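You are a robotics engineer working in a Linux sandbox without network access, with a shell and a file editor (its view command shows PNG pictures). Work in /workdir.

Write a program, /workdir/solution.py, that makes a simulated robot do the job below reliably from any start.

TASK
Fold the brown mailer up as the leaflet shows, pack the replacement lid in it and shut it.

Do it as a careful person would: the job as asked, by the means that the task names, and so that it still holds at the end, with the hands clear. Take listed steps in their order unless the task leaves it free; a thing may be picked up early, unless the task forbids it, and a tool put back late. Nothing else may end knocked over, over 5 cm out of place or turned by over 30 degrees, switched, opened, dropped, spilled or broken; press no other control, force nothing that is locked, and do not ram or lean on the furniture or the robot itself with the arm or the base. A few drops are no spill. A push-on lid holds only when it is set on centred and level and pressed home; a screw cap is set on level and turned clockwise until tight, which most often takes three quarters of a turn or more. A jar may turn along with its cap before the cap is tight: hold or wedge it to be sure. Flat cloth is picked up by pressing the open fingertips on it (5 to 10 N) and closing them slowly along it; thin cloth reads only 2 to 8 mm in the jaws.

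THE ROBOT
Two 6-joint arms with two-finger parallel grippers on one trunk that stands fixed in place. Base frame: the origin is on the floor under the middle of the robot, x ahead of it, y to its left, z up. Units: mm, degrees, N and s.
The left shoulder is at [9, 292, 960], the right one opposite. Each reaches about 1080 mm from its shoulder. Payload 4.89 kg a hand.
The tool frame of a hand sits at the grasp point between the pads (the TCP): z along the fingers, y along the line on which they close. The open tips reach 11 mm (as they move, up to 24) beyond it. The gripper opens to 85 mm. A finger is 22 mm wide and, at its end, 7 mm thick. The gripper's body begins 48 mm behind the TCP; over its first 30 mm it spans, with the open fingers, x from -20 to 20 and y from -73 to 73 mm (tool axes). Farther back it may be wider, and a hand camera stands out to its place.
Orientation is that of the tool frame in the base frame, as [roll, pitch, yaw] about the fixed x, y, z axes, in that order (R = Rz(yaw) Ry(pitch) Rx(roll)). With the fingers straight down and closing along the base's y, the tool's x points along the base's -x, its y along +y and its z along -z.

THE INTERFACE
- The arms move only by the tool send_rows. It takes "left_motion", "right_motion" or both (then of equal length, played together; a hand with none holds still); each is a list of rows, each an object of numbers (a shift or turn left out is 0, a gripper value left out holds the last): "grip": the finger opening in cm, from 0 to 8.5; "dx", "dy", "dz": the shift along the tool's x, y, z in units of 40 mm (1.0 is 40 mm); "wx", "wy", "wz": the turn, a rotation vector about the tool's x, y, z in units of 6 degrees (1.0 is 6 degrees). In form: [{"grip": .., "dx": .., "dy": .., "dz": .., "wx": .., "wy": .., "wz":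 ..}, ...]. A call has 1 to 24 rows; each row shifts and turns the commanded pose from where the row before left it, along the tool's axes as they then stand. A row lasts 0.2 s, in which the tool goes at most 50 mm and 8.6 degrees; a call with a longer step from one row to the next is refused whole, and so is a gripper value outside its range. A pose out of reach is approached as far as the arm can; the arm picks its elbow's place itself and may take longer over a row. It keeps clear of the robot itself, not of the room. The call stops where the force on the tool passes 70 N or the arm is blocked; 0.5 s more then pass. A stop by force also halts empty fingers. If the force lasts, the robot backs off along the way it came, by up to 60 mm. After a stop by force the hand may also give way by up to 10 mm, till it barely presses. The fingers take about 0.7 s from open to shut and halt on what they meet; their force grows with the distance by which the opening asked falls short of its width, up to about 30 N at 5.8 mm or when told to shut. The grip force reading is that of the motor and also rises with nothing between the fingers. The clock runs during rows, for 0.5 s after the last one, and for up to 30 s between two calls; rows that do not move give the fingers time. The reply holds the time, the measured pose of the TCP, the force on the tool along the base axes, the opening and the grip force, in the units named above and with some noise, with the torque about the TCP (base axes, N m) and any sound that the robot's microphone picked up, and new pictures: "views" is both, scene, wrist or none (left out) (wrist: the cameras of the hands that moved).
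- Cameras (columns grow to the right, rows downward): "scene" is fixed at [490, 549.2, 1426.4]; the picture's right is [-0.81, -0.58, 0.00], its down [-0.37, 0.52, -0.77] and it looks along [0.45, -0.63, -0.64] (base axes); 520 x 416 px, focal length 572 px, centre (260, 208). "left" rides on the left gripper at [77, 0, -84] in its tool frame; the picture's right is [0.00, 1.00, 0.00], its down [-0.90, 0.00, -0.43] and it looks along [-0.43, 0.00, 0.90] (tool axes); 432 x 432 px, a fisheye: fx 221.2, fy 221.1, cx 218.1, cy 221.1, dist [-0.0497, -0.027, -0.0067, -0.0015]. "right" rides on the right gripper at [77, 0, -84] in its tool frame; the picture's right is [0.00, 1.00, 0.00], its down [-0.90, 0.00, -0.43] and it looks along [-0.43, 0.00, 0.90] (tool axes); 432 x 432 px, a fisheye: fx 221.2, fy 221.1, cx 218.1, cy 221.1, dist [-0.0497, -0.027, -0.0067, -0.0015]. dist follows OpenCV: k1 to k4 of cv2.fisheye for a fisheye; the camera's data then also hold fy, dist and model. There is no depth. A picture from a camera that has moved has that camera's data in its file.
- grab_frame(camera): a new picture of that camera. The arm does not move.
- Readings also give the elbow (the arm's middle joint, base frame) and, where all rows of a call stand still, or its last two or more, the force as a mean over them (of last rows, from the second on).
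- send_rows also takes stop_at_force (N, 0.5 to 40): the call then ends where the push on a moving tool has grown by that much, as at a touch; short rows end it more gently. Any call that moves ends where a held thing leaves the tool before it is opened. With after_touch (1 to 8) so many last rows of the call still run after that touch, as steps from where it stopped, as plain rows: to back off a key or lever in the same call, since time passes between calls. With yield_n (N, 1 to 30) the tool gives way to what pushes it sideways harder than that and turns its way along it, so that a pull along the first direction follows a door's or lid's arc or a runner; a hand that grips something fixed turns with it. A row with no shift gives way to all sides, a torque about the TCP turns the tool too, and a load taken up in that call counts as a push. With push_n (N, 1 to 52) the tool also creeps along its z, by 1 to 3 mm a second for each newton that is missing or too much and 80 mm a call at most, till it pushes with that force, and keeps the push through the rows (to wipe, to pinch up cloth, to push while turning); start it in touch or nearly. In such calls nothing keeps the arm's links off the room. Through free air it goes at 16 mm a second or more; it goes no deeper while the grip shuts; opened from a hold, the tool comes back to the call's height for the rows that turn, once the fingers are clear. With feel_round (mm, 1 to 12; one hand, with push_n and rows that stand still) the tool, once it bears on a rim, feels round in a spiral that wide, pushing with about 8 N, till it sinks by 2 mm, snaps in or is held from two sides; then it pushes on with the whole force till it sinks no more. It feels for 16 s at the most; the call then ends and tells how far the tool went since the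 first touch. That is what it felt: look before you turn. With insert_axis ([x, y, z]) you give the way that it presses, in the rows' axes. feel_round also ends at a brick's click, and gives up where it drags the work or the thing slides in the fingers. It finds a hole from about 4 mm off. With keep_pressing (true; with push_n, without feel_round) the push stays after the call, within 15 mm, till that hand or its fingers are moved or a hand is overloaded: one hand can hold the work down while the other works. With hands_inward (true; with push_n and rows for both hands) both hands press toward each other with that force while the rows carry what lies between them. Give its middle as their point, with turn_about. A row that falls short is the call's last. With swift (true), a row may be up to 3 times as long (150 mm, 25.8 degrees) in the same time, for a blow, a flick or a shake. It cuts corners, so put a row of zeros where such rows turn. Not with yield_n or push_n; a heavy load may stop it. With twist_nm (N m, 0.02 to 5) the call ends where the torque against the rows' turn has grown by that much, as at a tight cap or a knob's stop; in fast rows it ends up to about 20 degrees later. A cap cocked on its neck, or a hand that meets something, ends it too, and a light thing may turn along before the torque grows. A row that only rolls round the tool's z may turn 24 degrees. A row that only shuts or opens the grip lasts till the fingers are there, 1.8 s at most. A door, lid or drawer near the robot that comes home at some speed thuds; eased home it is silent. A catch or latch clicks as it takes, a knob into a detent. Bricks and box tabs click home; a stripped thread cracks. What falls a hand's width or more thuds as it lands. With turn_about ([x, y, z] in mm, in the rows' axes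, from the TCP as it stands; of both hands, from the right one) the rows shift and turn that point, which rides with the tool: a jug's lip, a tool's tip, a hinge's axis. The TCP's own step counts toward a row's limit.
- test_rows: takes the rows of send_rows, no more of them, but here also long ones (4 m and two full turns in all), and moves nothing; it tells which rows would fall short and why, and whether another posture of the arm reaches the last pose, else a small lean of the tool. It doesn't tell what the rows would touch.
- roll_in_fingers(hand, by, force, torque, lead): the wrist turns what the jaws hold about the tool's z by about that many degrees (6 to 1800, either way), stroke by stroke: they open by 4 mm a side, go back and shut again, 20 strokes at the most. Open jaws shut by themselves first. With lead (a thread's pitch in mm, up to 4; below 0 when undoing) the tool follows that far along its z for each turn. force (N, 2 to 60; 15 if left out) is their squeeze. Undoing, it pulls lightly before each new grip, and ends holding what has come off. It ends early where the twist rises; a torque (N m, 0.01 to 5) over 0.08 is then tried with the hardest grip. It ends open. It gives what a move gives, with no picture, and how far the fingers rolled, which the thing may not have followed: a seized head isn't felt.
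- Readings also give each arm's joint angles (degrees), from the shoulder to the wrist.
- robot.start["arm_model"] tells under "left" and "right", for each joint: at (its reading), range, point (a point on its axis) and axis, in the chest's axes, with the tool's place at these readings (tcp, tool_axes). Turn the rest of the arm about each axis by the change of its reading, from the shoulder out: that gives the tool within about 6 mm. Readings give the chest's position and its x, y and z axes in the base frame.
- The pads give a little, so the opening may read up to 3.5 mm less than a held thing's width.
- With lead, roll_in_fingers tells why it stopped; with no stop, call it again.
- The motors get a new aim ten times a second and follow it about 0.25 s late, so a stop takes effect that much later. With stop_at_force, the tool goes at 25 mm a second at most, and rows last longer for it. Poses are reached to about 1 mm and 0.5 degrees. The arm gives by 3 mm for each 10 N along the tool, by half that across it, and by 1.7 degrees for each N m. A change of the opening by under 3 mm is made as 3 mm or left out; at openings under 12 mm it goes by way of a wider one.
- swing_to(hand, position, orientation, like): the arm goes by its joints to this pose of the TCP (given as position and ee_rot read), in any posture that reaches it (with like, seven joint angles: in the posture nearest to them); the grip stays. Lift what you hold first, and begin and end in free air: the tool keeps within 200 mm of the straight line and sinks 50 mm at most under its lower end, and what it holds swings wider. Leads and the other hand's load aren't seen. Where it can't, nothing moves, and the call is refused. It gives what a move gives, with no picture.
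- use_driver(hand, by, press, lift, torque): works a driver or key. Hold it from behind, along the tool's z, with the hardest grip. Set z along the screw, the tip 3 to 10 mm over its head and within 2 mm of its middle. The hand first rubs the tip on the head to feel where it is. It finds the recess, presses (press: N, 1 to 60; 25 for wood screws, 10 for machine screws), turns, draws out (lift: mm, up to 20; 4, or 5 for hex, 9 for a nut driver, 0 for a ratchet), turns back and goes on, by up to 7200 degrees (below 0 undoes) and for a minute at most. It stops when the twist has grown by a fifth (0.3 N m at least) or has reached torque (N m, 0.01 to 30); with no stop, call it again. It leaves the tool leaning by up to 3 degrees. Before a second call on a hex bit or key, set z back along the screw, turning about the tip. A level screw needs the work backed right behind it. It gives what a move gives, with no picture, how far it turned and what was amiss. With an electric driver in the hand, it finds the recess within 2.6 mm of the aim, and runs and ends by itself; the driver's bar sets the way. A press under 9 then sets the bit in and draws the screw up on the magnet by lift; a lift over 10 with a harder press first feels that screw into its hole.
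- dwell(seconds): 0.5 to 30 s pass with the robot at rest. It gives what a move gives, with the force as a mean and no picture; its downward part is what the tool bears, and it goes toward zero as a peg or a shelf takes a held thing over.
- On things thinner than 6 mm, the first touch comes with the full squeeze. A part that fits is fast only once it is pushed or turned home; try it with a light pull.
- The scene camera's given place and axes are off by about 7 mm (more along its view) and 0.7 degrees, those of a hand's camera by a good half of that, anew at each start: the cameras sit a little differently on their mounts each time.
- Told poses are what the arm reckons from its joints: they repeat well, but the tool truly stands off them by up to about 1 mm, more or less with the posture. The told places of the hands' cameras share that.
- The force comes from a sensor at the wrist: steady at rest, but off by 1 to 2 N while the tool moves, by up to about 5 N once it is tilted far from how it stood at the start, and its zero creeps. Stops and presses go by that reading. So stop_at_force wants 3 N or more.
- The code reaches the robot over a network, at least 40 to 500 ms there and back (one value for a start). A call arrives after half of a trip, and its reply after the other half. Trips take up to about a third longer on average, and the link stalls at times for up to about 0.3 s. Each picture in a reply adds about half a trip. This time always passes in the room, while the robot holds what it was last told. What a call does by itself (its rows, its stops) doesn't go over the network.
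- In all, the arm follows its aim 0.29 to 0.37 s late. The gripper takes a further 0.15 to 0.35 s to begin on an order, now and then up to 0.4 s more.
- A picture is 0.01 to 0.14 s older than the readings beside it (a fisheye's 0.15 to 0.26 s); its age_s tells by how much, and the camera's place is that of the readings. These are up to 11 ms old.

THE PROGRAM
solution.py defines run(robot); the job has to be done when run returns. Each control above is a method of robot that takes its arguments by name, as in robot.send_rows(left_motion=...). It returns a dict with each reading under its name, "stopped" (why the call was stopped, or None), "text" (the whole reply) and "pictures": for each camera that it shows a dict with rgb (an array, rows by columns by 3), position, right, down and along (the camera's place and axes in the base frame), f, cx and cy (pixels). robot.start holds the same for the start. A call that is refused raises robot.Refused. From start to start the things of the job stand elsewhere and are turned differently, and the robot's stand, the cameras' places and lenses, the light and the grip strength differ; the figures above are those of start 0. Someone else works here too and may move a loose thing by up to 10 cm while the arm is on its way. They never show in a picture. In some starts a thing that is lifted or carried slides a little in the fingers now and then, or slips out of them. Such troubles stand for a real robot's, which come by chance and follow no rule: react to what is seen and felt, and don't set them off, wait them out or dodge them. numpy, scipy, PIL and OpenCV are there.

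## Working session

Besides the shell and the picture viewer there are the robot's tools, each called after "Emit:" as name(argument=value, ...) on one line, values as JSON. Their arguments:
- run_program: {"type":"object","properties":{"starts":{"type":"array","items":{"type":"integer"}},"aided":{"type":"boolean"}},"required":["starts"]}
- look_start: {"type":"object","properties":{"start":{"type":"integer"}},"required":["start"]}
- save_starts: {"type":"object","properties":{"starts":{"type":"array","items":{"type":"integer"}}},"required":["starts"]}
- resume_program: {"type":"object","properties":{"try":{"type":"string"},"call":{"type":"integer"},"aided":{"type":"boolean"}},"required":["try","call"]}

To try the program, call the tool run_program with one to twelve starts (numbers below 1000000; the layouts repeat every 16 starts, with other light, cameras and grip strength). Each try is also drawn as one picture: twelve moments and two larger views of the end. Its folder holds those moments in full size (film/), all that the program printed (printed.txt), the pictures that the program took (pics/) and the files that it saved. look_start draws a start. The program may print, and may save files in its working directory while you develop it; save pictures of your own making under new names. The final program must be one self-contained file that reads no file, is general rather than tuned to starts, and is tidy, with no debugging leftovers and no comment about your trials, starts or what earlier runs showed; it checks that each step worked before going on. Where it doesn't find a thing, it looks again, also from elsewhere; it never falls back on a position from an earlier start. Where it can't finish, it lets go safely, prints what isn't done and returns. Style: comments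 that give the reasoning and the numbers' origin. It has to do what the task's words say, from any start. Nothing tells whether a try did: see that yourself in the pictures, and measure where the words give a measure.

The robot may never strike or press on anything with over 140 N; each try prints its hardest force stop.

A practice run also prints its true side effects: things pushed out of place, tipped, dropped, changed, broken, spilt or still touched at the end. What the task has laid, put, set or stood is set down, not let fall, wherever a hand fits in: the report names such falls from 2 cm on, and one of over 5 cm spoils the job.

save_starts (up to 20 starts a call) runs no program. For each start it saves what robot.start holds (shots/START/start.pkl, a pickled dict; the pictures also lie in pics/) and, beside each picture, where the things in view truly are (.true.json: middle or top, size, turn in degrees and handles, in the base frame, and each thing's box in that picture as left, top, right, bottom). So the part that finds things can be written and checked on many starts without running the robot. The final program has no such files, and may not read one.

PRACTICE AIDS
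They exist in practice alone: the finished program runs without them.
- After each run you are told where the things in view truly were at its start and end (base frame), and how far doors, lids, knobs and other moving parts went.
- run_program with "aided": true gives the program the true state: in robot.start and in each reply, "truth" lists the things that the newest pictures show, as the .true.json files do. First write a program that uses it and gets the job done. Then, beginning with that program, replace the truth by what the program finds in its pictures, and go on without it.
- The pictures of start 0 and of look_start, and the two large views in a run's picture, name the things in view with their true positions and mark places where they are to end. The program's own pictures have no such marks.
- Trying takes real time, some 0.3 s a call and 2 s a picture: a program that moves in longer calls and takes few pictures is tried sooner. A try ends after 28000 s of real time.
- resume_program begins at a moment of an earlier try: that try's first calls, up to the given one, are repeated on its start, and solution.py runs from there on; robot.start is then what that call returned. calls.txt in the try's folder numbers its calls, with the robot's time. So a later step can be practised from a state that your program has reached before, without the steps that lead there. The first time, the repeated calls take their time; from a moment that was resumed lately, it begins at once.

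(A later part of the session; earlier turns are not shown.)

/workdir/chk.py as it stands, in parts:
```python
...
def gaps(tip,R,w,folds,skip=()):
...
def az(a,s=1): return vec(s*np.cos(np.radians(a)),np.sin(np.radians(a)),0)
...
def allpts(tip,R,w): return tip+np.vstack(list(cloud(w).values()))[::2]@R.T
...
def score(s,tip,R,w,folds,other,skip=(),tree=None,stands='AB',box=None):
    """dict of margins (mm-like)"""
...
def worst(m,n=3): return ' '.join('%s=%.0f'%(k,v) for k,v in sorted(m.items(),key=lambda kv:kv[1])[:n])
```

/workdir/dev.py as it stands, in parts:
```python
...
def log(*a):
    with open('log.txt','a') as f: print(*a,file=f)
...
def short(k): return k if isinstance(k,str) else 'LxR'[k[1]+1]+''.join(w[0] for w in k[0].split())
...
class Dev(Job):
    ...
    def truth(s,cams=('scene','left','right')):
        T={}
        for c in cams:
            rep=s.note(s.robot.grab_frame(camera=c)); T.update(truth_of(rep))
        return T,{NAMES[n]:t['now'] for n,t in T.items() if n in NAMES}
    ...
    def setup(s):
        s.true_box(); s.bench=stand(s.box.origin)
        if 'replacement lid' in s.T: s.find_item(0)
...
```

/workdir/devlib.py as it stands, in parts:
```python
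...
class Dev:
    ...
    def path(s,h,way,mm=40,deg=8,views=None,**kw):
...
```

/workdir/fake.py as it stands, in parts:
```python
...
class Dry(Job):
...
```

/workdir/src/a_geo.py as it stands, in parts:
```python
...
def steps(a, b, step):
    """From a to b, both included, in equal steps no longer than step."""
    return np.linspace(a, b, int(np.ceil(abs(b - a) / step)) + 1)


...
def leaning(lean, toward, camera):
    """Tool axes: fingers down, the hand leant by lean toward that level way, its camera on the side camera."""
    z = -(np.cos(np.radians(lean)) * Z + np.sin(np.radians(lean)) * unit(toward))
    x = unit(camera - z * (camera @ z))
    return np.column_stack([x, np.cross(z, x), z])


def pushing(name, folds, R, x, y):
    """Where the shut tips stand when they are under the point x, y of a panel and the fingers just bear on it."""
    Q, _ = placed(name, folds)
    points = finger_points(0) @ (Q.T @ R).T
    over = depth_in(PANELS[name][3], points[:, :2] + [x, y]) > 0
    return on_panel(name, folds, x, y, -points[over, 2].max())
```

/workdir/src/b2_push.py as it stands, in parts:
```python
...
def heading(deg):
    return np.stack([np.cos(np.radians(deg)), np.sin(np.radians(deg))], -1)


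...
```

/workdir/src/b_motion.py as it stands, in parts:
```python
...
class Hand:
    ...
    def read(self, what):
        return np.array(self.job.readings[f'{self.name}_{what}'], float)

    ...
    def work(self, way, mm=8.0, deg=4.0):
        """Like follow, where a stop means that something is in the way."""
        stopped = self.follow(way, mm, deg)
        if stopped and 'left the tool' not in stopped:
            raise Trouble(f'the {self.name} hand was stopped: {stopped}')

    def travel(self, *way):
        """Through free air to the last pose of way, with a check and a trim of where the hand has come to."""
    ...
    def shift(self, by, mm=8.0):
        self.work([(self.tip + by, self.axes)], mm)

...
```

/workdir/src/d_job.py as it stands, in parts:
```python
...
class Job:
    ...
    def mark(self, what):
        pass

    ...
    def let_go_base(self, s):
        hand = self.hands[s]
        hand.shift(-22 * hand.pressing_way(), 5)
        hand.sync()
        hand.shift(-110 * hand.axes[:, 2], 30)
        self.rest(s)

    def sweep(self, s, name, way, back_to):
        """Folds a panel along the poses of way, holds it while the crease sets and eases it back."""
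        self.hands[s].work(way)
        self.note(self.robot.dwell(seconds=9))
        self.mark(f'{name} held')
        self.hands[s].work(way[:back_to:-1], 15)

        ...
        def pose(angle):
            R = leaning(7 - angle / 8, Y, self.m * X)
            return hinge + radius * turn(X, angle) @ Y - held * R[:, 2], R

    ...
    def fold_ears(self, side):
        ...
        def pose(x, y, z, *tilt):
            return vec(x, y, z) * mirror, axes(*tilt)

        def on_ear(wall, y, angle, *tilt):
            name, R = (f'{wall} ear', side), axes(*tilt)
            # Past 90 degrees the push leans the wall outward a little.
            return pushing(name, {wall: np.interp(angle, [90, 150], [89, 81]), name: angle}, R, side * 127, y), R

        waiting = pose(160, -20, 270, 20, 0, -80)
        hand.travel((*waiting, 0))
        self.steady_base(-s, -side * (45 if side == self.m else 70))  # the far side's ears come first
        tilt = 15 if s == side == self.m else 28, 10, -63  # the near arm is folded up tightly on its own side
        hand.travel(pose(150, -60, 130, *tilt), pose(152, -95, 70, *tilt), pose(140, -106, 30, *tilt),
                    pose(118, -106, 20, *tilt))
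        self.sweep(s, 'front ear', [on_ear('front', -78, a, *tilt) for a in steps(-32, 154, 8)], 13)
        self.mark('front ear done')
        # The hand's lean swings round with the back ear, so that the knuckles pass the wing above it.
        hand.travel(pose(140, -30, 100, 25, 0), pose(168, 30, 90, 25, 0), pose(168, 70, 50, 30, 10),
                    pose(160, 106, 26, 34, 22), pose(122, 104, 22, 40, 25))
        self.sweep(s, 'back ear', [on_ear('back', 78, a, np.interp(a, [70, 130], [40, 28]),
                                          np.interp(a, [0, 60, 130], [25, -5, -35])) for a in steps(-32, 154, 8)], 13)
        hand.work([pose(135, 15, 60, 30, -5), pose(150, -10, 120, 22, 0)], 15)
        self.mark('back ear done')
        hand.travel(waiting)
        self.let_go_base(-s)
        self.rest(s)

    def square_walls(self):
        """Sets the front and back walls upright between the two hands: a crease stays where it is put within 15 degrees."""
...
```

```bash
cd /workdir && python3 - <<'E'
import re
s=open('src/d_job.py').read()
old=s[s.index("        hand.travel(pose(140, -30, 100, 25, 0), pose(168, 30, 90, 25, 0)"):s.index("        hand.work([pose(135, 15, 60, 30, -5)")]
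new='''        hand.travel(pose(140, -30, 100, 25, 0), pose(168, 30, 90, 30, 0), pose(168, 70, 50, 38, 10),
                    pose(160, 106, 26, 44, 22), pose(122, 104, 22, 46, 25))
        self.sweep(s, 'back ear', [on_ear('back', 78, a, np.interp(a, [70, 130], [46, 32]),
                                          np.interp(a, [-20, 10, 50, 120], [25, 2, -18, -35]))
                                   for a in steps(-32, 154, 8)], 13)
'''
s=s.replace(old,new)
open('src/d_job.py','w').write(s)
E
cat > t1.py <<'E'
from fake import *
import fake
for st in 'BA':
    j=Dry(st,{'front':88,'back':88,'lid':-10,'flap':3}); j.limit=28
    og=fake.gaps; fake.gaps=lambda *a: [g for g in og(*a) if not g[2].endswith('e') or g[1]!='fing'and g[2][1:]!='fe' and g[2][1:]!='be']
    j.fold_ears(1); j.mark('end'); j.fold_ears(-1); j.mark('end')
    j.folds.update({('outer',1):50,('outer',-1):50}); j.folds.update({(n,s):90 for n in('front ear','back ear') for s in(1,-1)}); fake.gaps=og
    j.square_walls(); j.mark('end')
E
time python3 t1.py
```

```text
B front ear held :: l:arms link.w1=28[ 118 -106  20]
B front ear done :: 
B back ear held :: l:arms upper.w3=-33[160 106 26] l:wall=14[160 106 26] l:far=20[160 106 26]
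B back ear done :: 
B end :: 
B front ear held :: l:hands=24[-63 -30 27]
B front ear done :: l:hands=24[-63 -30 27]
B back ear held :: 
B back ear done :: 
B end :: 
B squared :: l:link-lid=-3[ 0 89 43] r:fing-front=-3[ 0 -67 43] l:link-flap=-3[ 0 67 43] l:fing-back=-2[ 0 67 43] l:fing-lid=1[ 0 67 43] l:body-lid=2[ 0 67 43] l:body-flap=6[ 0 67 43]
B end :: l:link-lid=-3[ 0 70 43] l:link-flap=-2[ 0 70 43] r:fing-front=2[ 0 -71 43] l:fing-back=4[ 0 70 43] l:fing-lid=4[ 0 70 43] l:body-lid=6[ 0 70 43]
A front ear held :: 
A front ear done :: 
A back ear held :: 
A back ear done :: 
A end :: 
A front ear held :: l:hands=24[-63 -30 27]
A front ear done :: l:hands=24[-63 -30 27]
A back ear held :: 
A back ear done :: 
A end :: 
A squared :: l:link-lid=-3[ 0 89 43] r:fing-front=-3[ 0 -68 43] l:link-flap=-3[ 0 67 43] l:fing-back=-2[ 0 67 43] l:fing-lid=1[ 0 67 43] l:body-lid=2[ 0 67 43] l:body-flap=6[ 0 67 43]
A end :: l:link-lid=-3[ 0 70 43] l:link-flap=-2[ 0 70 43] r:fing-front=2[ 0 -71 43] l:fing-back=4[ 0 70 43] l:fing-lid=4[ 0 70 43] l:body-lid=6[ 0 70 43] l:arms upper.w3=17[ 0 122 93]
real	0m10.289s
user	0m10.440s
sys	0m0.048s
```

```bash
cd /workdir && cat > t2.py <<'E'
from chk import *
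import itertools,sys
def axes(lean,toward,camera,side=1):
    mirror=vec(side,1,1)
    return leaning(lean, mirror * [*heading(toward), 0], mirror * [*heading(camera), 0])
def case(side,s,stands,hx,cams):
    Rh=leaning(38,-Y,-Y); other=(vec(hx,20,4),Rh,0); tree=cKDTree(allpts(*other))
    for cam in cams:
      for lean in (30,36,42):
        o='side %d hand %d %s cam %4d lean %d: '%(side,s,stands,cam,lean)
        for a in (-36,-10,15,45,80,115,150):
            best=[]
            for az_ in (-40,-25,-10,5,20,35):
                R=axes(lean,az_,cam,side); f={'front':88,'back':88,'lid':-8,('back ear',side):a,('front ear',side):88}
                tip=pushing(('back ear',side),f,R,side*127,78)
                m=score(s,tip,R,0,None,other,tree=tree,stands=stands)
                for g,p,n in gaps(tip,R,0,f):
                    if p=='fing' and n[-1]!='w': continue
                    m[p+n]=g; break
                best.append((min(m.values()),az_))
            b=max(best); o+='%3.0f@%-4d'%b
        print(o,flush=True)
if sys.argv[1]=='1': case(1,-1,'B',-70,(-100,-130,-160,180))
else:
    case(1,1,'A',-70,(-100,-60,-30,0)); case(-1,-1,'AB',45,(-100,-60,-30,0))
E
(python3 t2.py 1 > o1.txt &  python3 t2.py 2 > o2.txt; wait); cat o1.txt o2.txt
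```

```text
side 1 hand -1 B cam -100 lean 30:   8@20   14@35   -3@35   13@-40  22@-25  15@-25   7@-25 
side 1 hand -1 B cam -100 lean 36:  14@35   16@35    1@-10  15@-40  23@-25  13@-25   8@-25 
side 1 hand -1 B cam -100 lean 42:  13@35   18@35   10@-10  18@-25  24@-25  18@-10   6@-25 
side 1 hand -1 B cam -130 lean 30:  -3@35   11@5     9@20    6@-40  20@-40  13@-25   5@-25 
side 1 hand -1 B cam -130 lean 36:   2@35   15@20   13@35   14@-40  21@-40  12@-25   3@-25 
side 1 hand -1 B cam -130 lean 42:   7@35   15@20   20@35   17@-25  23@-25  11@-25   3@-10 
side 1 hand -1 B cam -160 lean 30:   8@35    2@-25  13@-10   8@-40  15@-40   4@-40   5@-40 
side 1 hand -1 B cam -160 lean 36:  14@35    8@-10  15@5    14@-40  21@-40   8@-25  -1@-40 
side 1 hand -1 B cam -160 lean 42:  13@35   17@35   18@5    17@-25  22@-25  10@-25   0@-25 
side 1 hand -1 B cam  180 lean 30:  -1@5    12@20   13@-25  17@-10  17@-40   4@-25   3@-40 
side 1 hand -1 B cam  180 lean 36:   5@5    15@20   15@35   20@-10  21@-40   9@-25  -1@-40 
side 1 hand -1 B cam  180 lean 42:  11@35   15@20   21@35   21@-10  20@-25   7@-25  -3@35  
side 1 hand 1 A cam -100 lean 30:   8@20   14@35   -3@35   13@-40  22@-25  15@-25   7@-25 
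side 1 hand 1 A cam -100 lean 36:  14@35   16@35    1@-10  15@-40  23@-25  13@-25   8@-25 
side 1 hand 1 A cam -100 lean 42:  13@35   18@35   10@-10  18@-25  24@-25  18@-10   6@-25 
side 1 hand 1 A cam  -60 lean 30:  -3@35   -3@35    6@-40  16@-25  20@-25  12@-25  14@-40 
side 1 hand 1 A cam  -60 lean 36:   5@35   -2@35    9@-25  20@-10  21@-25  11@-25  10@-40 
side 1 hand 1 A cam  -60 lean 42:  11@35    9@35   11@-25  21@-10  23@-25  13@-10  10@-25 
side 1 hand 1 A cam  -30 lean 30:  -3@35    0@-25  11@5    16@-25  22@-25   7@-25   5@-40 
side 1 hand 1 A cam  -30 lean 36:   1@35    4@-10  16@5    20@-10  23@-25  13@-10   1@-40 
side 1 hand 1 A cam  -30 lean 42:  11@35    9@35   17@5    21@5    25@-10  16@-10   3@-10 
side 1 hand 1 A cam    0 lean 30:  -1@5    11@20   13@-25  17@-10  17@-40   4@-25   3@-40 
side 1 hand 1 A cam    0 lean 36:   5@5    15@20   15@5    20@-10  21@-40   9@-25  -1@-40 
side 1 hand 1 A cam    0 lean 42:  11@35   15@20   21@35   23@5    21@-40   7@-25  -3@35  
side -1 hand -1 AB cam -100 lean 30:   8@20   14@35   -3@35   13@-40  22@-25  15@-25   7@-25 
side -1 hand -1 AB cam -100 lean 36:  14@35   16@35    1@-10  15@-40  23@-25  13@-25   8@-25 
side -1 hand -1 AB cam -100 lean 42:  13@35   18@35   10@-10  18@-25  22@-10  18@-10   6@-25 
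side -1 hand -1 AB cam  -60 lean 30:  -3@35   -3@35    6@-40  16@-25  20@-25  12@-25  14@-40 
side -1 hand -1 AB cam  -60 lean 36:   5@35   -2@35    9@-25  20@-10  21@-25  11@-25  10@-40 
side -1 hand -1 AB cam  -60 lean 42:  11@35    9@35   11@-25  21@-10  23@-10  13@-10  10@-25 
side -1 hand -1 AB cam  -30 lean 30:  -3@35    0@-25  11@5    16@-25  22@-25   7@-25   5@-40 
side -1 hand -1 AB cam  -30 lean 36:   1@35    4@-10  16@5    20@-10  23@-25  13@-10   1@-40 
side -1 hand -1 AB cam  -30 lean 42:  11@35    9@35   17@5    21@5    25@-10  16@-10   3@-10 
side -1 hand -1 AB cam    0 lean 30:  -1@5    11@20   13@-25  17@-10  17@-40   4@-25   3@-40 
side -1 hand -1 AB cam    0 lean 36:   5@5    15@20   15@5    20@-10  20@-40   9@-25  -1@-40 
side -1 hand -1 AB cam    0 lean 42:  11@35   15@20   21@35   23@5    17@-25   7@-25  -3@35  
```

```bash
cd /workdir && python3 - <<'E'
s=open('src/d_job.py').read()
old=s[s.index("        # The hand's lean swings round with the back ear"):s.index("        self.mark('back ear done')")]
new='''        # The hand's lean swings round with the back ear, and its narrow side faces the wing above it.
        camera = (0, -62) if s == side else (-170, -102)
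        hand.travel(pose(140, -30, 100, 25, 0, -90), pose(168, 30, 90, 28, 0, camera[0]),
                    pose(160, 75, 50, 32, 10, camera[0]), pose(146, 104, 28, 36, 25, camera[0]),
                    pose(120, 104, 22, 42, 32, camera[0]))
        marks = -20, 10, 45, 85, 150
        self.sweep(s, 'back ear', [on_ear('back', 78, a, np.interp(a, [60, 150], [42, 32]),
                                          np.interp(a, marks, [30, 18, -4, -25, -32]), np.interp(a, [50, 130], camera))
                                   for a in steps(-32, 154, 8)], 13)
        hand.work([pose(135, 15, 60, 30, -5, camera[1]), pose(150, -10, 120, 22, 0, -90)], 15)
'''
s=s.replace(old,new)
open('src/d_job.py','w').write(s)
E
cat > t1.py <<'E'
from fake import *
import fake
for st in 'BA':
    j=Dry(st,{'front':88,'back':88,'lid':-10,'flap':3}); j.limit=45
    og=fake.gaps; fake.gaps=lambda *a: [g for g in og(*a) if (not g[2].endswith('e') or g[1]!='fing'and g[2][1:]!='fe' and g[2][1:]!='be') and not (g[1]=='fing' and g[2] in('base','Ro','Lo','Rt','Lt','Ri','Li'))]
    j.fold_ears(1); j.mark('end'); j.fold_ears(-1); j.mark('end');  fake.gaps=og
E
time python3 t1.py
```

```text
B front ear held :: l:arms link.w1=28[ 118 -106  20] r:link-front=10[-70 20  9] l:fing-front=10[ 62 -31 27] l:link-front=14[ 62 -31 27] r:body-front=14[-70 20  9]
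B front ear done :: l:fing-front=10[ 62 -31 27] l:link-front=14[ 62 -31 27]
B back ear held :: l:arms upper.w3=26[120 104 22] l:cam-Rw=9[128 66 23] l:fing-back=11[61 34 27] l:link-Rw=12[120 33 23] l:box-Rw=12[61 34 27] l:wall=39[128 48 23]
B back ear done :: l:fing-back=11[61 34 27] l:box-Rw=12[61 34 27]
B end :: r:link-front=13[-70 21 13]
B front ear held :: l:hands=24[-63 -30 27] r:link-front=10[45 20 9] l:fing-front=11[-63 -30 27] r:body-front=14[45 20 9] l:link-front=14[-63 -30 27]
B front ear done :: l:hands=24[-63 -30 27] l:fing-front=11[-63 -30 27] l:link-front=14[-63 -30 27]
B back ear held :: l:link-Lw=8[-61 35 27] l:fing-back=9[-61 35 27] l:box-Lw=12[-61 35 27] l:link-back=12[-61 35 27]
B back ear done :: l:link-Lw=8[-61 35 27] l:fing-back=9[-61 35 27] l:box-Lw=12[-61 35 27] l:link-back=12[-61 35 27]
B end :: r:link-front=13[45 21 13]
A front ear held :: l:link-front=10[-70 20  9] r:fing-front=10[ 62 -31 27] r:link-front=14[ 62 -31 27] l:body-front=14[-70 20  9]
A front ear done :: r:fing-front=10[ 62 -31 27] r:link-front=14[ 62 -31 27]
A back ear held :: r:link-Rw=8[61 35 27] r:fing-back=9[61 35 27] r:box-Rw=12[61 35 27] r:link-back=12[61 35 27]
A back ear done :: r:link-Rw=8[61 35 27] r:fing-back=9[61 35 27] r:box-Rw=12[61 35 27] r:link-back=12[61 35 27]
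A end :: l:link-front=13[-70 21 13]
A front ear held :: l:hands=24[-63 -30 27] r:link-front=10[45 20 9] l:fing-front=11[-63 -30 27] r:body-front=14[45 20 9] l:link-front=14[-63 -30 27]
A front ear done :: l:hands=24[-63 -30 27] l:fing-front=11[-63 -30 27] l:link-front=14[-63 -30 27]
A back ear held :: l:link-Lw=8[-61 35 27] l:fing-back=9[-61 35 27] l:box-Lw=12[-61 35 27] l:link-back=12[-61 35 27]
A back ear done :: l:link-Lw=8[-61 35 27] l:fing-back=9[-61 35 27] l:box-Lw=12[-61 35 27] l:link-back=12[-61 35 27]
A end :: r:link-front=13[45 21 13]
real	0m8.287s
user	0m8.423s
sys	0m0.036s
```

```bash
cd /workdir && cat > t2.py <<'E'
from chk import *
import itertools,sys
f={'front':88,'back':84,'lid':-12,('outer',1):50,('outer',-1):50}
f.update({(n,s):90 for n in('front ear','back ear') for s in(1,-1)})
res=[]
for x in eval(sys.argv[1]):
  Rf=leaning(35,az(-65),-Y); other=(pushing('front',f,Rf,x,-98),Rf,0); tree=cKDTree(allpts(*other))
  for lean,a,cam in itertools.product((30,38,46,54),(90,115,140,160),(180,-135,-100)):
    R=leaning(lean,az(a),az(cam)); tip=pushing('back',f,R,x,56.5+42)
    m=score(-1,tip,R,0,None,other,tree=tree)
    for g,p,n in gaps(tip,R,0,f):
        if p=='fing' and n in('back',): continue
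        m[p+n]=g*2; break
    res.append((round(min(m.values())),x,lean,a,cam,worst(m)))
res.sort(reverse=True)
for r in res[:10]: print(r)
E
(python3 t2.py '(0,-30)' > o1.txt &  python3 t2.py '(-55,-75)' > o2.txt; wait); cat o1.txt o2.txt
```

```text
(3, -30, 54, 115, -135, 'finglid=3 armsA upper/w3=17 farA=24')
(0, 0, 54, 115, -135, 'camLw=0 farA=23 armsA upper/w3=25')
(0, 0, 54, 90, 180, 'armsA upper/w3=-0 finglid=5 farA=7')
(-2, 0, 54, 90, -135, 'armsA upper/w3=-2 finglid=3 farA=5')
(-6, 0, 54, 160, 180, 'bodyLw=-6 lowA=36 lowB=36')
(-6, 0, 54, 160, -100, 'bodyLw=-6 lowA=35 lowB=35')
(-6, 0, 54, 160, -135, 'bodyLw=-6 lowA=35 lowB=35')
(-6, 0, 54, 140, 180, 'linkLw=-6 lowA=41 lowB=41')
(-6, 0, 54, 140, -100, 'camLw=-6 lowA=36 lowB=36')
(-6, 0, 54, 140, -135, 'camLw=-6 lowA=34 lowB=34')
(5, -55, 54, 115, -100, 'finglid=5 armsA upper/w3=12 farA=24')
(5, -75, 54, 115, -100, 'finglid=5 armsA upper/w3=7 farA=24')
(4, -75, 46, 115, -100, 'finglid=4 armsA upper/w3=21 farA=39')
(3, -55, 54, 115, -135, 'finglid=3 armsA upper/w3=11 farA=24')
(3, -75, 54, 115, -135, 'finglid=3 armsA upper/w3=7 farA=24')
(1, -75, 54, 140, -100, 'linkLw=1 armsA upper/w3=30 lowA=36')
(0, -75, 46, 90, -100, 'camflap=-0 armsA upper/w3=7 farA=27')
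(0, -75, 38, 115, -100, 'camLw=0 armsA upper/w3=33 farA=55')
(-1, -55, 54, 140, -100, 'camLw=-1 armsA upper/w3=35 lowA=36')
(-1, -55, 46, 115, -100, 'camLw=-1 armsA upper/w3=25 farA=39')
```

```bash
cd /workdir && wc -l runs/029_start3/calls.txt && tail -32 runs/029_start3/calls.txt | cut -c1-170
```

```text
509 runs/029_start3/calls.txt
478 677.5 s grab_frame
479 677.6 s grab_frame
480 679.9 s send_rows
481 680.0 s grab_frame
482 680.1 s grab_frame
483 680.2 s grab_frame
484 682.6 s send_rows
485 682.6 s grab_frame
486 682.7 s grab_frame
487 682.8 s grab_frame
488 685.1 s send_rows
489 685.2 s grab_frame
490 685.3 s grab_frame
491 685.4 s grab_frame
492 687.5 s send_rows
493 687.5 s grab_frame
494 687.6 s grab_frame
495 687.7 s grab_frame
496 690.7 s send_rows
497 692.1 s send_rows
498 692.2 s grab_frame
499 692.2 s grab_frame
500 692.3 s grab_frame
501 694.2 s send_rows
502 695.3 s send_rows
503 697.0 s send_rows
504 698.4 s send_rows
505 701.3 s send_rows
506 702.3 s send_rows
507 703.4 s send_rows
508 706.6 s send_rows
509 707.7 s send_rows
```

```bash
cd /workdir && cat > solution.py <<'E'
import sys,time
sys.path.insert(0,'/workdir')
from dev import *
def run(robot):
    j=Dev(robot); j.setup(); h=j.hands[-1]; h.opening=0
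    try:
        j.mark('start %s'%h.true_tip)
        for i in range(6):
            h.work([(h.tip-1.5*Z,h.axes)]*2); j.mark('down %s'%h.true_tip)
        h.work([(h.tip,h.axes,30)]*5); h.shift(60*Z); j.mark('free')
    except Trouble as e: log('TROUBLE',e); j.mark('trouble')
E
```

```text
(no output)
```

Emit:
resume_program(try="029_start3", call=492, aided=true)

```text
start 3: the program ran to its end; ended at 702 s after 38 calls; force stops 0; side effects: post box is still touched; post box right inner is still touched; post box left front ear is still touched; picture: runs/030_start3/film.png
truly, at the start (base frame, mm): brown mailer middle [598.0, 566.0, 741.0], turned 8.0 degrees; replacement lid middle [691.0, 350.0, 756.0], turned 157.0 degrees; brown mailer inside top [597.0, 570.0, 743.0], turned 8.0 degrees; brown mailer left wall top middle [444.0, 544.0, 741.0], turned to 0.0 degrees (shut 90.0, open 0.0); brown mailer left outer wall middle [476.0, 549.0, 741.0], turned to -0.0 degrees (shut 90.0, open 0.0); brown mailer left inner wall middle [413.0, 540.0, 741.0], turned to 0.0 degrees (shut 90.0, open 0.0); brown mailer left back ear middle [472.0, 633.0, 741.0], turned to 0.0 degrees (shut 90.0, open 0.0); brown mailer left front ear middle [496.0, 467.0, 741.0], turned to -0.0 degrees (shut 90.0, open 0.0); brown mailer back wall middle [586.0, 651.0, 741.0], turned to -0.0 degrees (shut 90.0, open 0.0); brown mailer left lid wing middle [471.0, 720.0, 741.0], turned to 0.0 degrees (shut 90.0, open 0.0); brown mailer front wall middle [610.0, 482.0, 741.0], turned to 0.0 degrees (shut 90.0, open 0.0); brown mailer lid middle [574.0, 734.0, 741.0], turned to -0.0 degrees (shut 90.0, open 0.0); brown mailer right outer wall middle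 [719.0, 584.0, 741.0], turned to -0.0 degrees (shut 90.0, open 0.0); brown mailer right back ear middle [699.0, 666.0, 741.0], turned to 0.0 degrees (shut 90.0, open 0.0); brown mailer tuck flap middle [562.0, 814.0, 741.0], turned to -0.0 degrees (shut 90.0, open 0.0); brown mailer right front ear middle [723.0, 499.0, 741.0], turned to -0.0 degrees (shut 90.0, open 0.0)
truly, at the end (base frame, mm): brown mailer middle [579.0, 370.0, 741.0], turned -39.0 degrees; replacement lid middle [920.0, 339.0, 756.0], turned 163.0 degrees; brown mailer inside top [581.0, 373.0, 743.0], turned -39.0 degrees; brown mailer right inner wall middle [655.0, 307.0, 804.0], turned to 66.2 degrees (shut 90.0, open 0.0); brown mailer left back ear middle [529.0, 458.0, 772.0], turned to 79.6 degrees (shut 90.0, open 0.0); brown mailer left front ear middle [487.0, 404.0, 770.0], turned to 84.1 degrees (shut 90.0, open 0.0); brown mailer left outer wall middle [492.0, 442.0, 763.0], turned to 47.2 degrees (shut 90.0, open 0.0); brown mailer back wall middle [617.0, 417.0, 770.0], turned to 82.7 degrees (shut 90.0, open 0.0); brown mailer right front ear middle [628.0, 287.0, 770.0], turned to 86.8 degrees (shut 90.0, open 0.0); brown mailer right outer wall middle [664.0, 300.0, 765.0], turned to 54.3 degrees (shut 90.0, open 0.0); brown mailer right back ear middle [674.0, 338.0, 772.0], turned to 81.7 degrees (shut 90.0, open 0.0); brown mailer front wall middle [542.0, 326.0, 770.0], turned to 87.4 degrees (shut 90.0, open 0.0); brown mailer right lid wing middle [710.0, 367.0, 852.0], turned to 2.8 degrees (shut 90.0, open 0.0); brown mailer left wall top middle [475.0, 456.0, 787.0], turned to -0.1 degrees (shut 90.0, open 0.0); brown mailer left inner wall middle [458.0, 470.0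, 810.0], turned to -0.0 degrees (shut 90.0, open 0.0); brown mailer lid middle [631.0, 433.0, 851.0], turned to -11.3 degrees (shut 90.0, open 0.0)
truly, parts that move: brown mailer left wall top turns from 90 (shut) to 0 (open) degrees: 0 at the start, -0.1 to 0 on the way, -0.1 at the end; brown mailer left outer wall turns from 90 (shut) to 0 (open) degrees: -0 at the start, -0 to 89.6 on the way, 47.2 at the end; brown mailer left inner wall turns from 90 (shut) to 0 (open) degrees: 0 at the start, 0 to 0 on the way, -0 at the end; brown mailer left back ear turns from 90 (shut) to 0 (open) degrees: 0 at the start, -63.4 to 133.7 on the way, 79.6 at the end; brown mailer left front ear turns from 90 (shut) to 0 (open) degrees: -0 at the start, -69.9 to 152.7 on the way, 84.1 at the end; brown mailer back wall turns from 90 (shut) to 0 (open) degrees: -0 at the start, -0 to 156.3 on the way, 82.7 at the end; brown mailer left lid wing turns from 90 (shut) to 0 (open) degrees: 0 at the start, 0 to 1.7 on the way, 1.1 at the end; brown mailer front wall turns from 90 (shut) to 0 (open) degrees: 0 at the start, 0 to 158.3 on the way, 87.4 at the end
```

```bash
cd /workdir && ./lastlog 260
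```

```text
/workdir/runs/030_start3/
#9 start [89.6 -1.5 22.3]: off [0. 0.] 0.0 | Lbe=80 Lfe=85 Lo=47 Rbe=90 Rfe=90 Ri=110 Ro=90 Rt=70 Rw=3 back=83 front=87 lid=-11 | l F[-5 -2  2] w10.0 r F[ 2  0 31] w0.0
#13 down [89.7 -1.4 22.3]: off [0.1 0.1] 0.0 | Lbe=80 Lfe=85 Lo=47 Rbe=90 Rfe=90 Ri=110 Ro=90 Rt=70 Rw=3 back=83 front=87 lid=-11 | l F[-6 -3  6] w10.0 r F[ 2  0 31] w0.0
#17 down [89.7 -1.4 22.2]: off [0.1 0.1] 0.0 | Lbe=80 Lfe=85 Lo=47 Rbe=90 Rfe=90 Ri=110 Ro=90 Rt=70 Rw=3 back=83 front=87 lid=-11 | l F[-7 -3  9] w10.0 r F[ 2  1 31] w0.0
#21 down [89.9 -1.4 22.2]: off [0.3 0.1] 0.1 | Lbe=80 Lfe=85 Lo=47 Rbe=90 Rfe=90 Ri=110 Ro=90 Rt=70 Rw=3 back=83 front=87 lid=-11 | l F[-8 -4 14] w10.0 r F[ 2  1 31] w0.0
#25 down [89.9 -1.4 22.2]: off [0.5 0.3] 0.2 | Lbe=80 Lfe=85 Lo=47 Rbe=90 Rfe=90 Ri=110 Ro=90 Rt=70 Rw=3 back=83 front=87 lid=-11 | l F[-8 -4 16] w10.0 r F[ 3  1 31] w0.0
#29 down [90.  -1.3 22.2]: off [0.5 0.3] 0.2 | Lbe=80 Lfe=85 Lo=47 Rbe=90 Rfe=90 Ri=110 Ro=90 Rt=70 Rw=3 back=83 front=87 lid=-11 | l F[-9 -5 21] w10.0 r F[ 3  2 30] w0.0
#33 down [90.1 -1.2 22.1]: off [0.6 0.4] 0.1 | Lbe=80 Lfe=84 Lo=47 Rbe=90 Rfe=90 Ri=109 Ro=90 Rt=71 Rw=3 back=83 front=87 lid=-11 | l F[-10  -5  23] w10.0 r F[ 3  2 30] w0.0
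#38 free: off [0.4 0.3] 0.2 | Lbe=80 Lfe=84 Lo=47 Rbe=82 Rfe=87 Ri=66 Ro=54 Rt=43 Rw=3 back=83 front=87 lid=-11 | l F[0 0 1] w30.4 r F[ 2  0 32] w0.0
```

```bash
cd /workdir && cat > solution.py <<'E'
import sys,time
sys.path.insert(0,'/workdir')
from dev import *
def run(robot):
    j=Dev(robot); j.setup(); hand=j.hands[-1]; hand.opening=46; side=1
    def pose(x, z, lean, at, width):
            across = vec(np.cos(np.radians(lean)), 0, -np.sin(np.radians(lean)))
            return (vec(x, 0, z) - at * width / 2 * across) * [side, 1, 1], leaning(lean, side * X, -Y), width
    try:
        j.mark('start %s'%hand.true_tip)
        for width,lean,z in ((46,25,36),(41,20,29),(34,14,23),(27,8,19),(21,4,16),(16,2,14),(13,0,11)):
            hand.work([pose(95.5,z+3,lean,1,width)]*4+[pose(95.5,z,lean,1,width)],3,2); j.mark('w%d %s'%(width,hand.true_tip))
        hand.work([(vec(90,0,11),hand.axes,0)]*5); j.mark('pinch')
        hand.work([(hand.tip,hand.axes,30)]*5); hand.shift(70*Z); j.mark('free')
    except Trouble as e: log('TROUBLE',e); j.mark('trouble')
E
```

```text
(no output)
```

Emit:
resume_program(try="029_start3", call=464, aided=true)

```text
start 3: the program ran to its end; ended at 695 s after 46 calls; force stops 0; side effects: post box is still touched; post box left front ear is still touched; picture: runs/031_start3/film.png
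truly, at the start (base frame, mm): brown mailer middle [598.0, 566.0, 741.0], turned 8.0 degrees; replacement lid middle [691.0, 350.0, 756.0], turned 157.0 degrees; brown mailer inside top [597.0, 570.0, 743.0], turned 8.0 degrees; brown mailer left wall top middle [444.0, 544.0, 741.0], turned to 0.0 degrees (shut 90.0, open 0.0); brown mailer left outer wall middle [476.0, 549.0, 741.0], turned to -0.0 degrees (shut 90.0, open 0.0); brown mailer left inner wall middle [413.0, 540.0, 741.0], turned to 0.0 degrees (shut 90.0, open 0.0); brown mailer left back ear middle [472.0, 633.0, 741.0], turned to 0.0 degrees (shut 90.0, open 0.0); brown mailer left front ear middle [496.0, 467.0, 741.0], turned to -0.0 degrees (shut 90.0, open 0.0); brown mailer back wall middle [586.0, 651.0, 741.0], turned to -0.0 degrees (shut 90.0, open 0.0); brown mailer left lid wing middle [471.0, 720.0, 741.0], turned to 0.0 degrees (shut 90.0, open 0.0); brown mailer front wall middle [610.0, 482.0, 741.0], turned to 0.0 degrees (shut 90.0, open 0.0); brown mailer lid middle [574.0, 734.0, 741.0], turned to -0.0 degrees (shut 90.0, open 0.0); brown mailer right outer wall middle [719.0, 584.0, 741.0], turned to -0.0 degrees (shut 90.0, open 0.0); brown mailer right back ear middle [699.0, 666.0, 741.0], turned to 0.0 degrees (shut 90.0, open 0.0); brown mailer tuck flap middle [562.0, 814.0, 741.0], turned to -0.0 degrees (shut 90.0, open 0.0); brown mailer right front ear middle [723.0, 499.0, 741.0], turned to -0.0 degrees (shut 90.0, open 0.0)
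truly, at the end (base frame, mm): brown mailer middle [579.0, 370.0, 741.0], turned -39.0 degrees; brown mailer inside top [581.0, 373.0, 743.0], turned -39.0 degrees; brown mailer right wall top middle [648.0, 313.0, 801.0], turned to 69.5 degrees (shut 90.0, open 0.0); brown mailer left back ear middle [528.0, 456.0, 771.0], turned to 81.8 degrees (shut 90.0, open 0.0); brown mailer left front ear middle [487.0, 403.0, 770.0], turned to 84.4 degrees (shut 90.0, open 0.0); brown mailer left outer wall middle [491.0, 442.0, 763.0], turned to 47.2 degrees (shut 90.0, open 0.0); brown mailer back wall middle [616.0, 416.0, 771.0], turned to 85.1 degrees (shut 90.0, open 0.0); brown mailer right inner wall middle [645.0, 316.0, 773.0], turned to 108.9 degrees (shut 90.0, open 0.0); brown mailer right outer wall middle [651.0, 311.0, 771.0], turned to 89.8 degrees (shut 90.0, open 0.0); brown mailer right lid wing middle [707.0, 363.0, 853.0], turned to 2.8 degrees (shut 90.0, open 0.0); brown mailer front wall middle [542.0, 326.0, 770.0], turned to 87.5 degrees (shut 90.0, open 0.0); brown mailer right back ear middle [670.0, 339.0, 771.0], turned to 89.5 degrees (shut 90.0, open 0.0); brown mailer left wall top middle [474.0, 456.0, 787.0], turned to -0.1 degrees (shut 90.0, open 0.0); brown mailer lid middle [627.0, 429.0, 852.0], turned to -11.3 degrees (shut 90.0, open 0.0); brown mailer left inner wall middle [458.0, 470.0, 810.0], turned to -0.0 degrees (shut 90.0, open 0.0); brown mailer left lid wing middle [548.0, 495.0, 853.0], turned to 1.0 degrees (shut 90.0, open 0.0)
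truly, parts that move: brown mailer left wall top turns from 90 (shut) to 0 (open) degrees: 0 at the start, -0.1 to 0 on the way, -0.1 at the end; brown mailer left outer wall turns from 90 (shut) to 0 (open) degrees: -0 at the start, -0 to 89.6 on the way, 47.2 at the end; brown mailer left inner wall turns from 90 (shut) to 0 (open) degrees: 0 at the start, 0 to 0 on the way, -0 at the end; brown mailer left back ear turns from 90 (shut) to 0 (open) degrees: 0 at the start, -63.4 to 133.7 on the way, 81.8 at the end; brown mailer left front ear turns from 90 (shut) to 0 (open) degrees: -0 at the start, -69.9 to 152.7 on the way, 84.4 at the end; brown mailer back wall turns from 90 (shut) to 0 (open) degrees: -0 at the start, -0 to 156.3 on the way, 85.1 at the end; brown mailer left lid wing turns from 90 (shut) to 0 (open) degrees: 0 at the start, 0 to 1.7 on the way, 1 at the end; brown mailer front wall turns from 90 (shut) to 0 (open) degrees: 0 at the start, 0 to 158.3 on the way, 87.5 at the end
```

```bash
cd /workdir && ./lastlog 260
```

```text
/workdir/runs/031_start3/
#9 start [76.5 -0.8 54. ]: off [0.2 0. ] 0.0 | Lbe=79 Lfe=86 Lo=49 Rbe=90 Rfe=90 Ri=26 Ro=90 Rt=61 Rw=3 back=82 front=87 lid=-11 | l F[ 0 -1  4] w46.8 r F[ 1  1 31] w0.0
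#13 w46 [75.   0.6 46.4]: off [-0.1 -0.1] 0.1 | Lbe=79 Lfe=86 Lo=47 Rbe=90 Rfe=90 Ri=31 Ro=90 Rt=70 Rw=3 back=82 flap=3 front=87 lid=-11 | l F[1 0 4] w46.4 r F[ 1  1 31] w0.0
#17 w41 [76.3  0.2 36.3]: off [0.  0.1] 0.2 | Lbe=80 Lfe=86 Lo=47 Rfe=90 Ri=38 Ro=90 Rt=84 Rw=3 back=84 flap=3 front=87 lid=-11 | l F[0 0 4] w39.6 r F[ 1  0 31] w0.0
#21 w34 [78.8  0.7 27.5]: off [0.1 0. ] 0.2 | Lbe=81 Lfe=86 Lo=47 Rfe=90 Ri=49 Ro=90 Rt=91 Rw=3 back=84 front=87 lid=-11 | l F[-1  0  3] w34.5 r F[ 2  1 31] w0.0
#25 w27 [81.8  0.2 20.6]: off [ 0.1 -0.1] 0.2 | Lbe=82 Lfe=86 Lo=47 Rfe=89 Ri=61 Ro=89 Rt=94 Rw=3 back=85 front=87 lid=-11 | l F[-1 -1  2] w27.6 r F[ 1  0 31] w0.0
#29 w21 [84.   1.  18.4]: off [ 0. -0.] 0.3 | Lbe=82 Lfe=86 Lo=47 Rfe=89 Ri=67 Ro=89 Rt=95 Rw=3 back=85 front=87 lid=-11 | l F[-5  0  6] w22.8 r F[ 2  1 31] w0.0
#33 w16 [84.1  1.  18.3]: off [ 0.4 -0.2] 0.4 | Lbe=82 Lfe=85 Lo=47 Rfe=89 Ri=68 Ro=89 Rt=94 Rw=3 back=85 front=87 lid=-11 | l F[-12   0  13] w22.4 r F[ 2  0 31] w0.0
#37 w13 [85.3  1.1 18.9]: off [ 0.6 -0.2] 0.3 | Lbe=82 Lfe=85 Lo=47 Rfe=89 Ri=77 Ro=89 Rt=88 Rw=3 back=85 front=87 lid=-11 | l F[-14  -2  22] w20.4 r F[ 2  1 31] w0.0
#41 pinch: off [0.9 0. ] 0.4 | Lbe=82 Lfe=85 Lo=47 Rfe=89 Ri=78 Ro=89 Rt=87 Rw=3 back=85 front=87 lid=-11 | l F[-16  -3  22] w20.4 r F[ 3  1 31] w0.0
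#46 free: off [0.8 0.2] 0.7 | Lbe=82 Lfe=84 Lo=47 Rbe=90 Rfe=90 Ri=109 Ro=90 Rt=70 Rw=3 back=85 front=88 lid=-11 | l F[0 0 1] w30.4 r F[ 2  0 31] w0.0
```

```bash
cd /workdir && tail -3 runs/031_start3/calls.txt && cat > solution.py <<'E'
import sys,time
sys.path.insert(0,'/workdir')
from dev import *
def run(robot):
    j=Dev(robot); j.setup(); hand=j.hands[-1]; hand.opening=30; side=1
    try:
        T,ang=j.truth(); log({short(k):v for k,v in ang.items()}); log(T.get('right inner wall'),T.get('right wall top'))
        hand.travel((vec(150,0,250),leaning(12,X,-Y),85)); j.let_go_base(1)
        for tip,R in ((vec(45,0,45),leaning(0,X,-X)),(vec(55,0,25),leaning(10,-X,-X))):
            hand.travel((tip+120*Z,R,0),(tip,R)); r=robot.grab_frame(camera='left'); log(r['text'][:600])
        hand.shift(120*Z)
    except Trouble as e: log('TROUBLE',e); j.mark('trouble')
E
```

```text
508 694.3 s grab_frame
509 694.4 s grab_frame
510 694.5 s grab_frame
```

Emit:
resume_program(try="031_start3", call=510, aided=true)

```text
start 3: the program ran to its end; ended at 721 s after 25 calls; force stops 0; side effects: none; picture: runs/032_start3/film.png
truly, at the start (base frame, mm): brown mailer middle [598.0, 566.0, 741.0], turned 8.0 degrees; replacement lid middle [691.0, 350.0, 756.0], turned 157.0 degrees; brown mailer inside top [597.0, 570.0, 743.0], turned 8.0 degrees; brown mailer left wall top middle [444.0, 544.0, 741.0], turned to 0.0 degrees (shut 90.0, open 0.0); brown mailer left outer wall middle [476.0, 549.0, 741.0], turned to -0.0 degrees (shut 90.0, open 0.0); brown mailer left inner wall middle [413.0, 540.0, 741.0], turned to 0.0 degrees (shut 90.0, open 0.0); brown mailer left back ear middle [472.0, 633.0, 741.0], turned to 0.0 degrees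 (shut 90.0, open 0.0); brown mailer left front ear middle [496.0, 467.0, 741.0], turned to -0.0 degrees (shut 90.0, open 0.0); brown mailer back wall middle [586.0, 651.0, 741.0], turned to -0.0 degrees (shut 90.0, open 0.0); brown mailer left lid wing middle [471.0, 720.0, 741.0], turned to 0.0 degrees (shut 90.0, open 0.0); brown mailer front wall middle [610.0, 482.0, 741.0], turned to 0.0 degrees (shut 90.0, open 0.0); brown mailer lid middle [574.0, 734.0, 741.0], turned to -0.0 degrees (shut 90.0, open 0.0); brown mailer right outer wall middle [719.0, 584.0, 741.0], turned to -0.0 degrees (shut 90.0, open 0.0); brown mailer right back ear middle [699.0, 666.0, 741.0], turned to 0.0 degrees (shut 90.0, open 0.0); brown mailer tuck flap middle [562.0, 814.0, 741.0], turned to -0.0 degrees (shut 90.0, open 0.0); brown mailer right front ear middle [723.0, 499.0, 741.0], turned to -0.0 degrees (shut 90.0, open 0.0)
truly, at the end (base frame, mm): brown mailer middle [579.0, 371.0, 741.0], turned -39.0 degrees; brown mailer inside top [582.0, 374.0, 743.0], turned -39.0 degrees; brown mailer right lid wing middle [707.0, 364.0, 853.0], turned to 2.8 degrees (shut 90.0, open 0.0); brown mailer lid middle [628.0, 430.0, 852.0], turned to -11.3 degrees (shut 90.0, open 0.0); brown mailer tuck flap middle [641.0, 446.0, 929.0], turned to 2.7 degrees (shut 90.0, open 0.0); brown mailer right wall top middle [649.0, 313.0, 801.0], turned to 69.6 degrees (shut 90.0, open 0.0); brown mailer right inner wall middle [646.0, 316.0, 773.0], turned to 108.7 degrees (shut 90.0, open 0.0); brown mailer right back ear middle [670.0, 340.0, 771.0], turned to 89.5 degrees (shut 90.0, open 0.0); brown mailer right front ear middle [628.0, 288.0, 770.0], turned to 89.5 degrees (shut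 90.0, open 0.0); brown mailer front wall middle [542.0, 326.0, 770.0], turned to 87.7 degrees (shut 90.0, open 0.0); brown mailer back wall middle [616.0, 416.0, 771.0], turned to 85.1 degrees (shut 90.0, open 0.0); brown mailer left lid wing middle [548.0, 495.0, 853.0], turned to 1.0 degrees (shut 90.0, open 0.0); brown mailer left front ear middle [486.0, 404.0, 770.0], turned to 83.6 degrees (shut 90.0, open 0.0); brown mailer left back ear middle [528.0, 457.0, 771.0], turned to 81.1 degrees (shut 90.0, open 0.0); brown mailer left outer wall middle [491.0, 443.0, 762.0], turned to 44.4 degrees (shut 90.0, open 0.0); brown mailer left inner wall middle [455.0, 472.0, 807.0], turned to -0.0 degrees (shut 90.0, open 0.0)
truly, parts that move: brown mailer left wall top turns from 90 (shut) to 0 (open) degrees: 0 at the start, -0.1 to 0 on the way, -0.1 at the end; brown mailer left outer wall turns from 90 (shut) to 0 (open) degrees: -0 at the start, -0 to 49.4 on the way, 44.4 at the end; brown mailer left inner wall turns from 90 (shut) to 0 (open) degrees: 0 at the start, 0 to 0 on the way, -0 at the end; brown mailer left back ear turns from 90 (shut) to 0 (open) degrees: 0 at the start, 0 to 81.8 on the way, 81.1 at the end; brown mailer left front ear turns from 90 (shut) to 0 (open) degrees: -0 at the start, -0 to 86.6 on the way, 83.6 at the end; brown mailer back wall turns from 90 (shut) to 0 (open) degrees: -0 at the start, -0 to 85.1 on the way, 85.1 at the end; brown mailer left lid wing turns from 90 (shut) to 0 (open) degrees: 0 at the start, 0 to 1 on the way, 1 at the end; brown mailer front wall turns from 90 (shut) to 0 (open) degrees: 0 at the start, 0 to 87.7 on the way, 87.7 at the end
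```

```bash
cd /workdir && ./lastlog 700; ls runs/032_start3/pics | tail
```

```text
/workdir/runs/032_start3/
{'Rt': 69.5, 'Lbe': 81.8, 'Lfe': 84.3, 'Lo': 47.2, 'back': 85.1, 'Ri': 108.9, 'Ro': 89.8, 'Rw': 2.8, 'front': 87.5, 'Rbe': 89.5, 'Lt': -0.1, 'lid': -11.3, 'Li': -0.0, 'Lw': 1.0}
{'name': 'brown mailer right inner wall', 'centre': [645.0, 316.0, 773.0], 'handles': [[645.0, 316.0, 753.0]], 'moves': 'turns', 'axis': [-0.63, -0.77, 0.0], 'pivot': [646.0, 315.0, 802.0], 'now': 108.9, 'shut_open': [90.0, 0.0]} {'name': 'brown mailer right wall top', 'centre': [648.0, 313.0, 801.0], 'moves': 'turns', 'axis': [-0.63, -0.77, 0.0], 'pivot': [651.0, 311.0, 800.0], 'now': 69.5, 'shut_open': [90.0, 0.0]}
taken
taken
571_scene.json
571_scene.png
572_left.json
572_left.png
573_right.json
573_right.png
583_left.json
583_left.png
588_left.json
588_left.png
```

```bash
cd /workdir && python3 -c "
from PIL import Image
a=[Image.open('runs/032_start3/pics/%s_left.png'%k).resize((800,800),Image.LANCZOS) for k in (583,588)]
o=Image.new('RGB',(1600,800)); o.paste(a[0],(0,0)); o.paste(a[1],(800,0)); o.save('my/v.png')"
```

```text
(no output)
```

View /workdir/my/v.png

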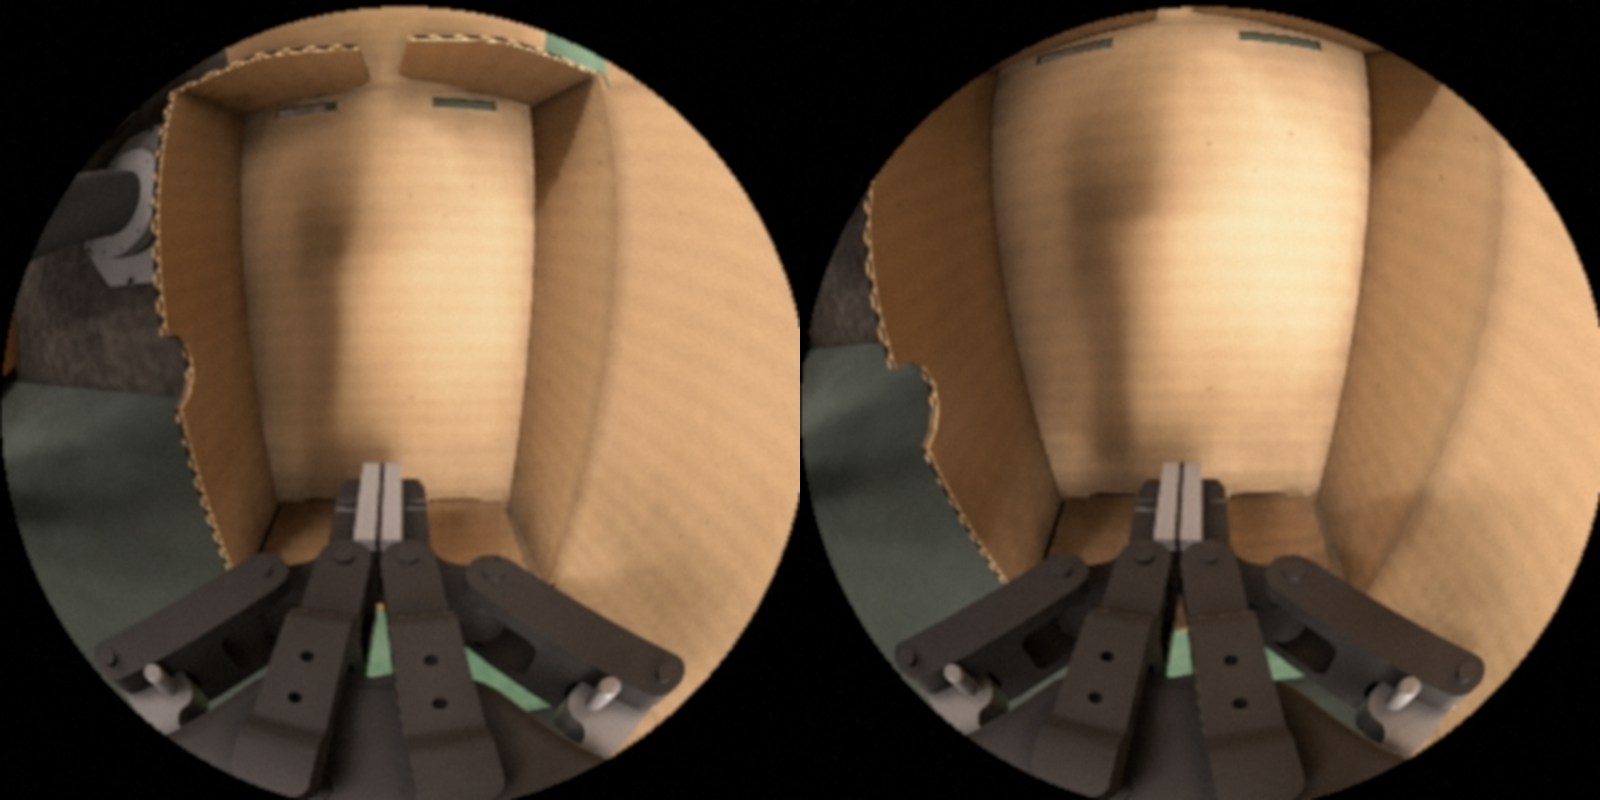

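```bash
cd /workdir && cat > solution.py <<'E'
import sys,time
sys.path.insert(0,'/workdir')
from dev import *
def run(robot):
    j=Dev(robot); j.setup(); hand=j.hands[-1]; hand.opening=46; side=1
    def pose(x, z, lean, at, width):
            across = vec(np.cos(np.radians(lean)), 0, -np.sin(np.radians(lean)))
            return (vec(x, 0, z) - at * width / 2 * across) * [side, 1, 1], leaning(lean, side * X, -Y), width
    try:
        j.mark('start %s'%hand.true_tip)
        for width,lean,z in ((46,25,36),(41,20,29),(34,14,24),(27,6,22)):
            hand.work([pose(95.5,z+2,lean,1,width)]*4+[pose(95.5,z,lean,1,width)],3,2); j.mark('w%d %s'%(width,hand.true_tip))
        for x,z,lean in ((72,23,3),(76,23,0),(80,23,-2),(83,23,-2),(85,23,-2),(86.5,23,-2),(88,23,-2),(88,21,-2),(88,19,-2),(88,17,-2),(88,15,-2)):
            hand.work([pose(x,z,lean,-1,27)]*2,3,2); j.mark('x%.1f %s'%(x,hand.true_tip))
        hand.shift(-10*X); hand.shift(70*Z); j.mark('free')
    except Trouble as e: log('TROUBLE',e); j.mark('trouble')
E
```

```text
(no output)
```

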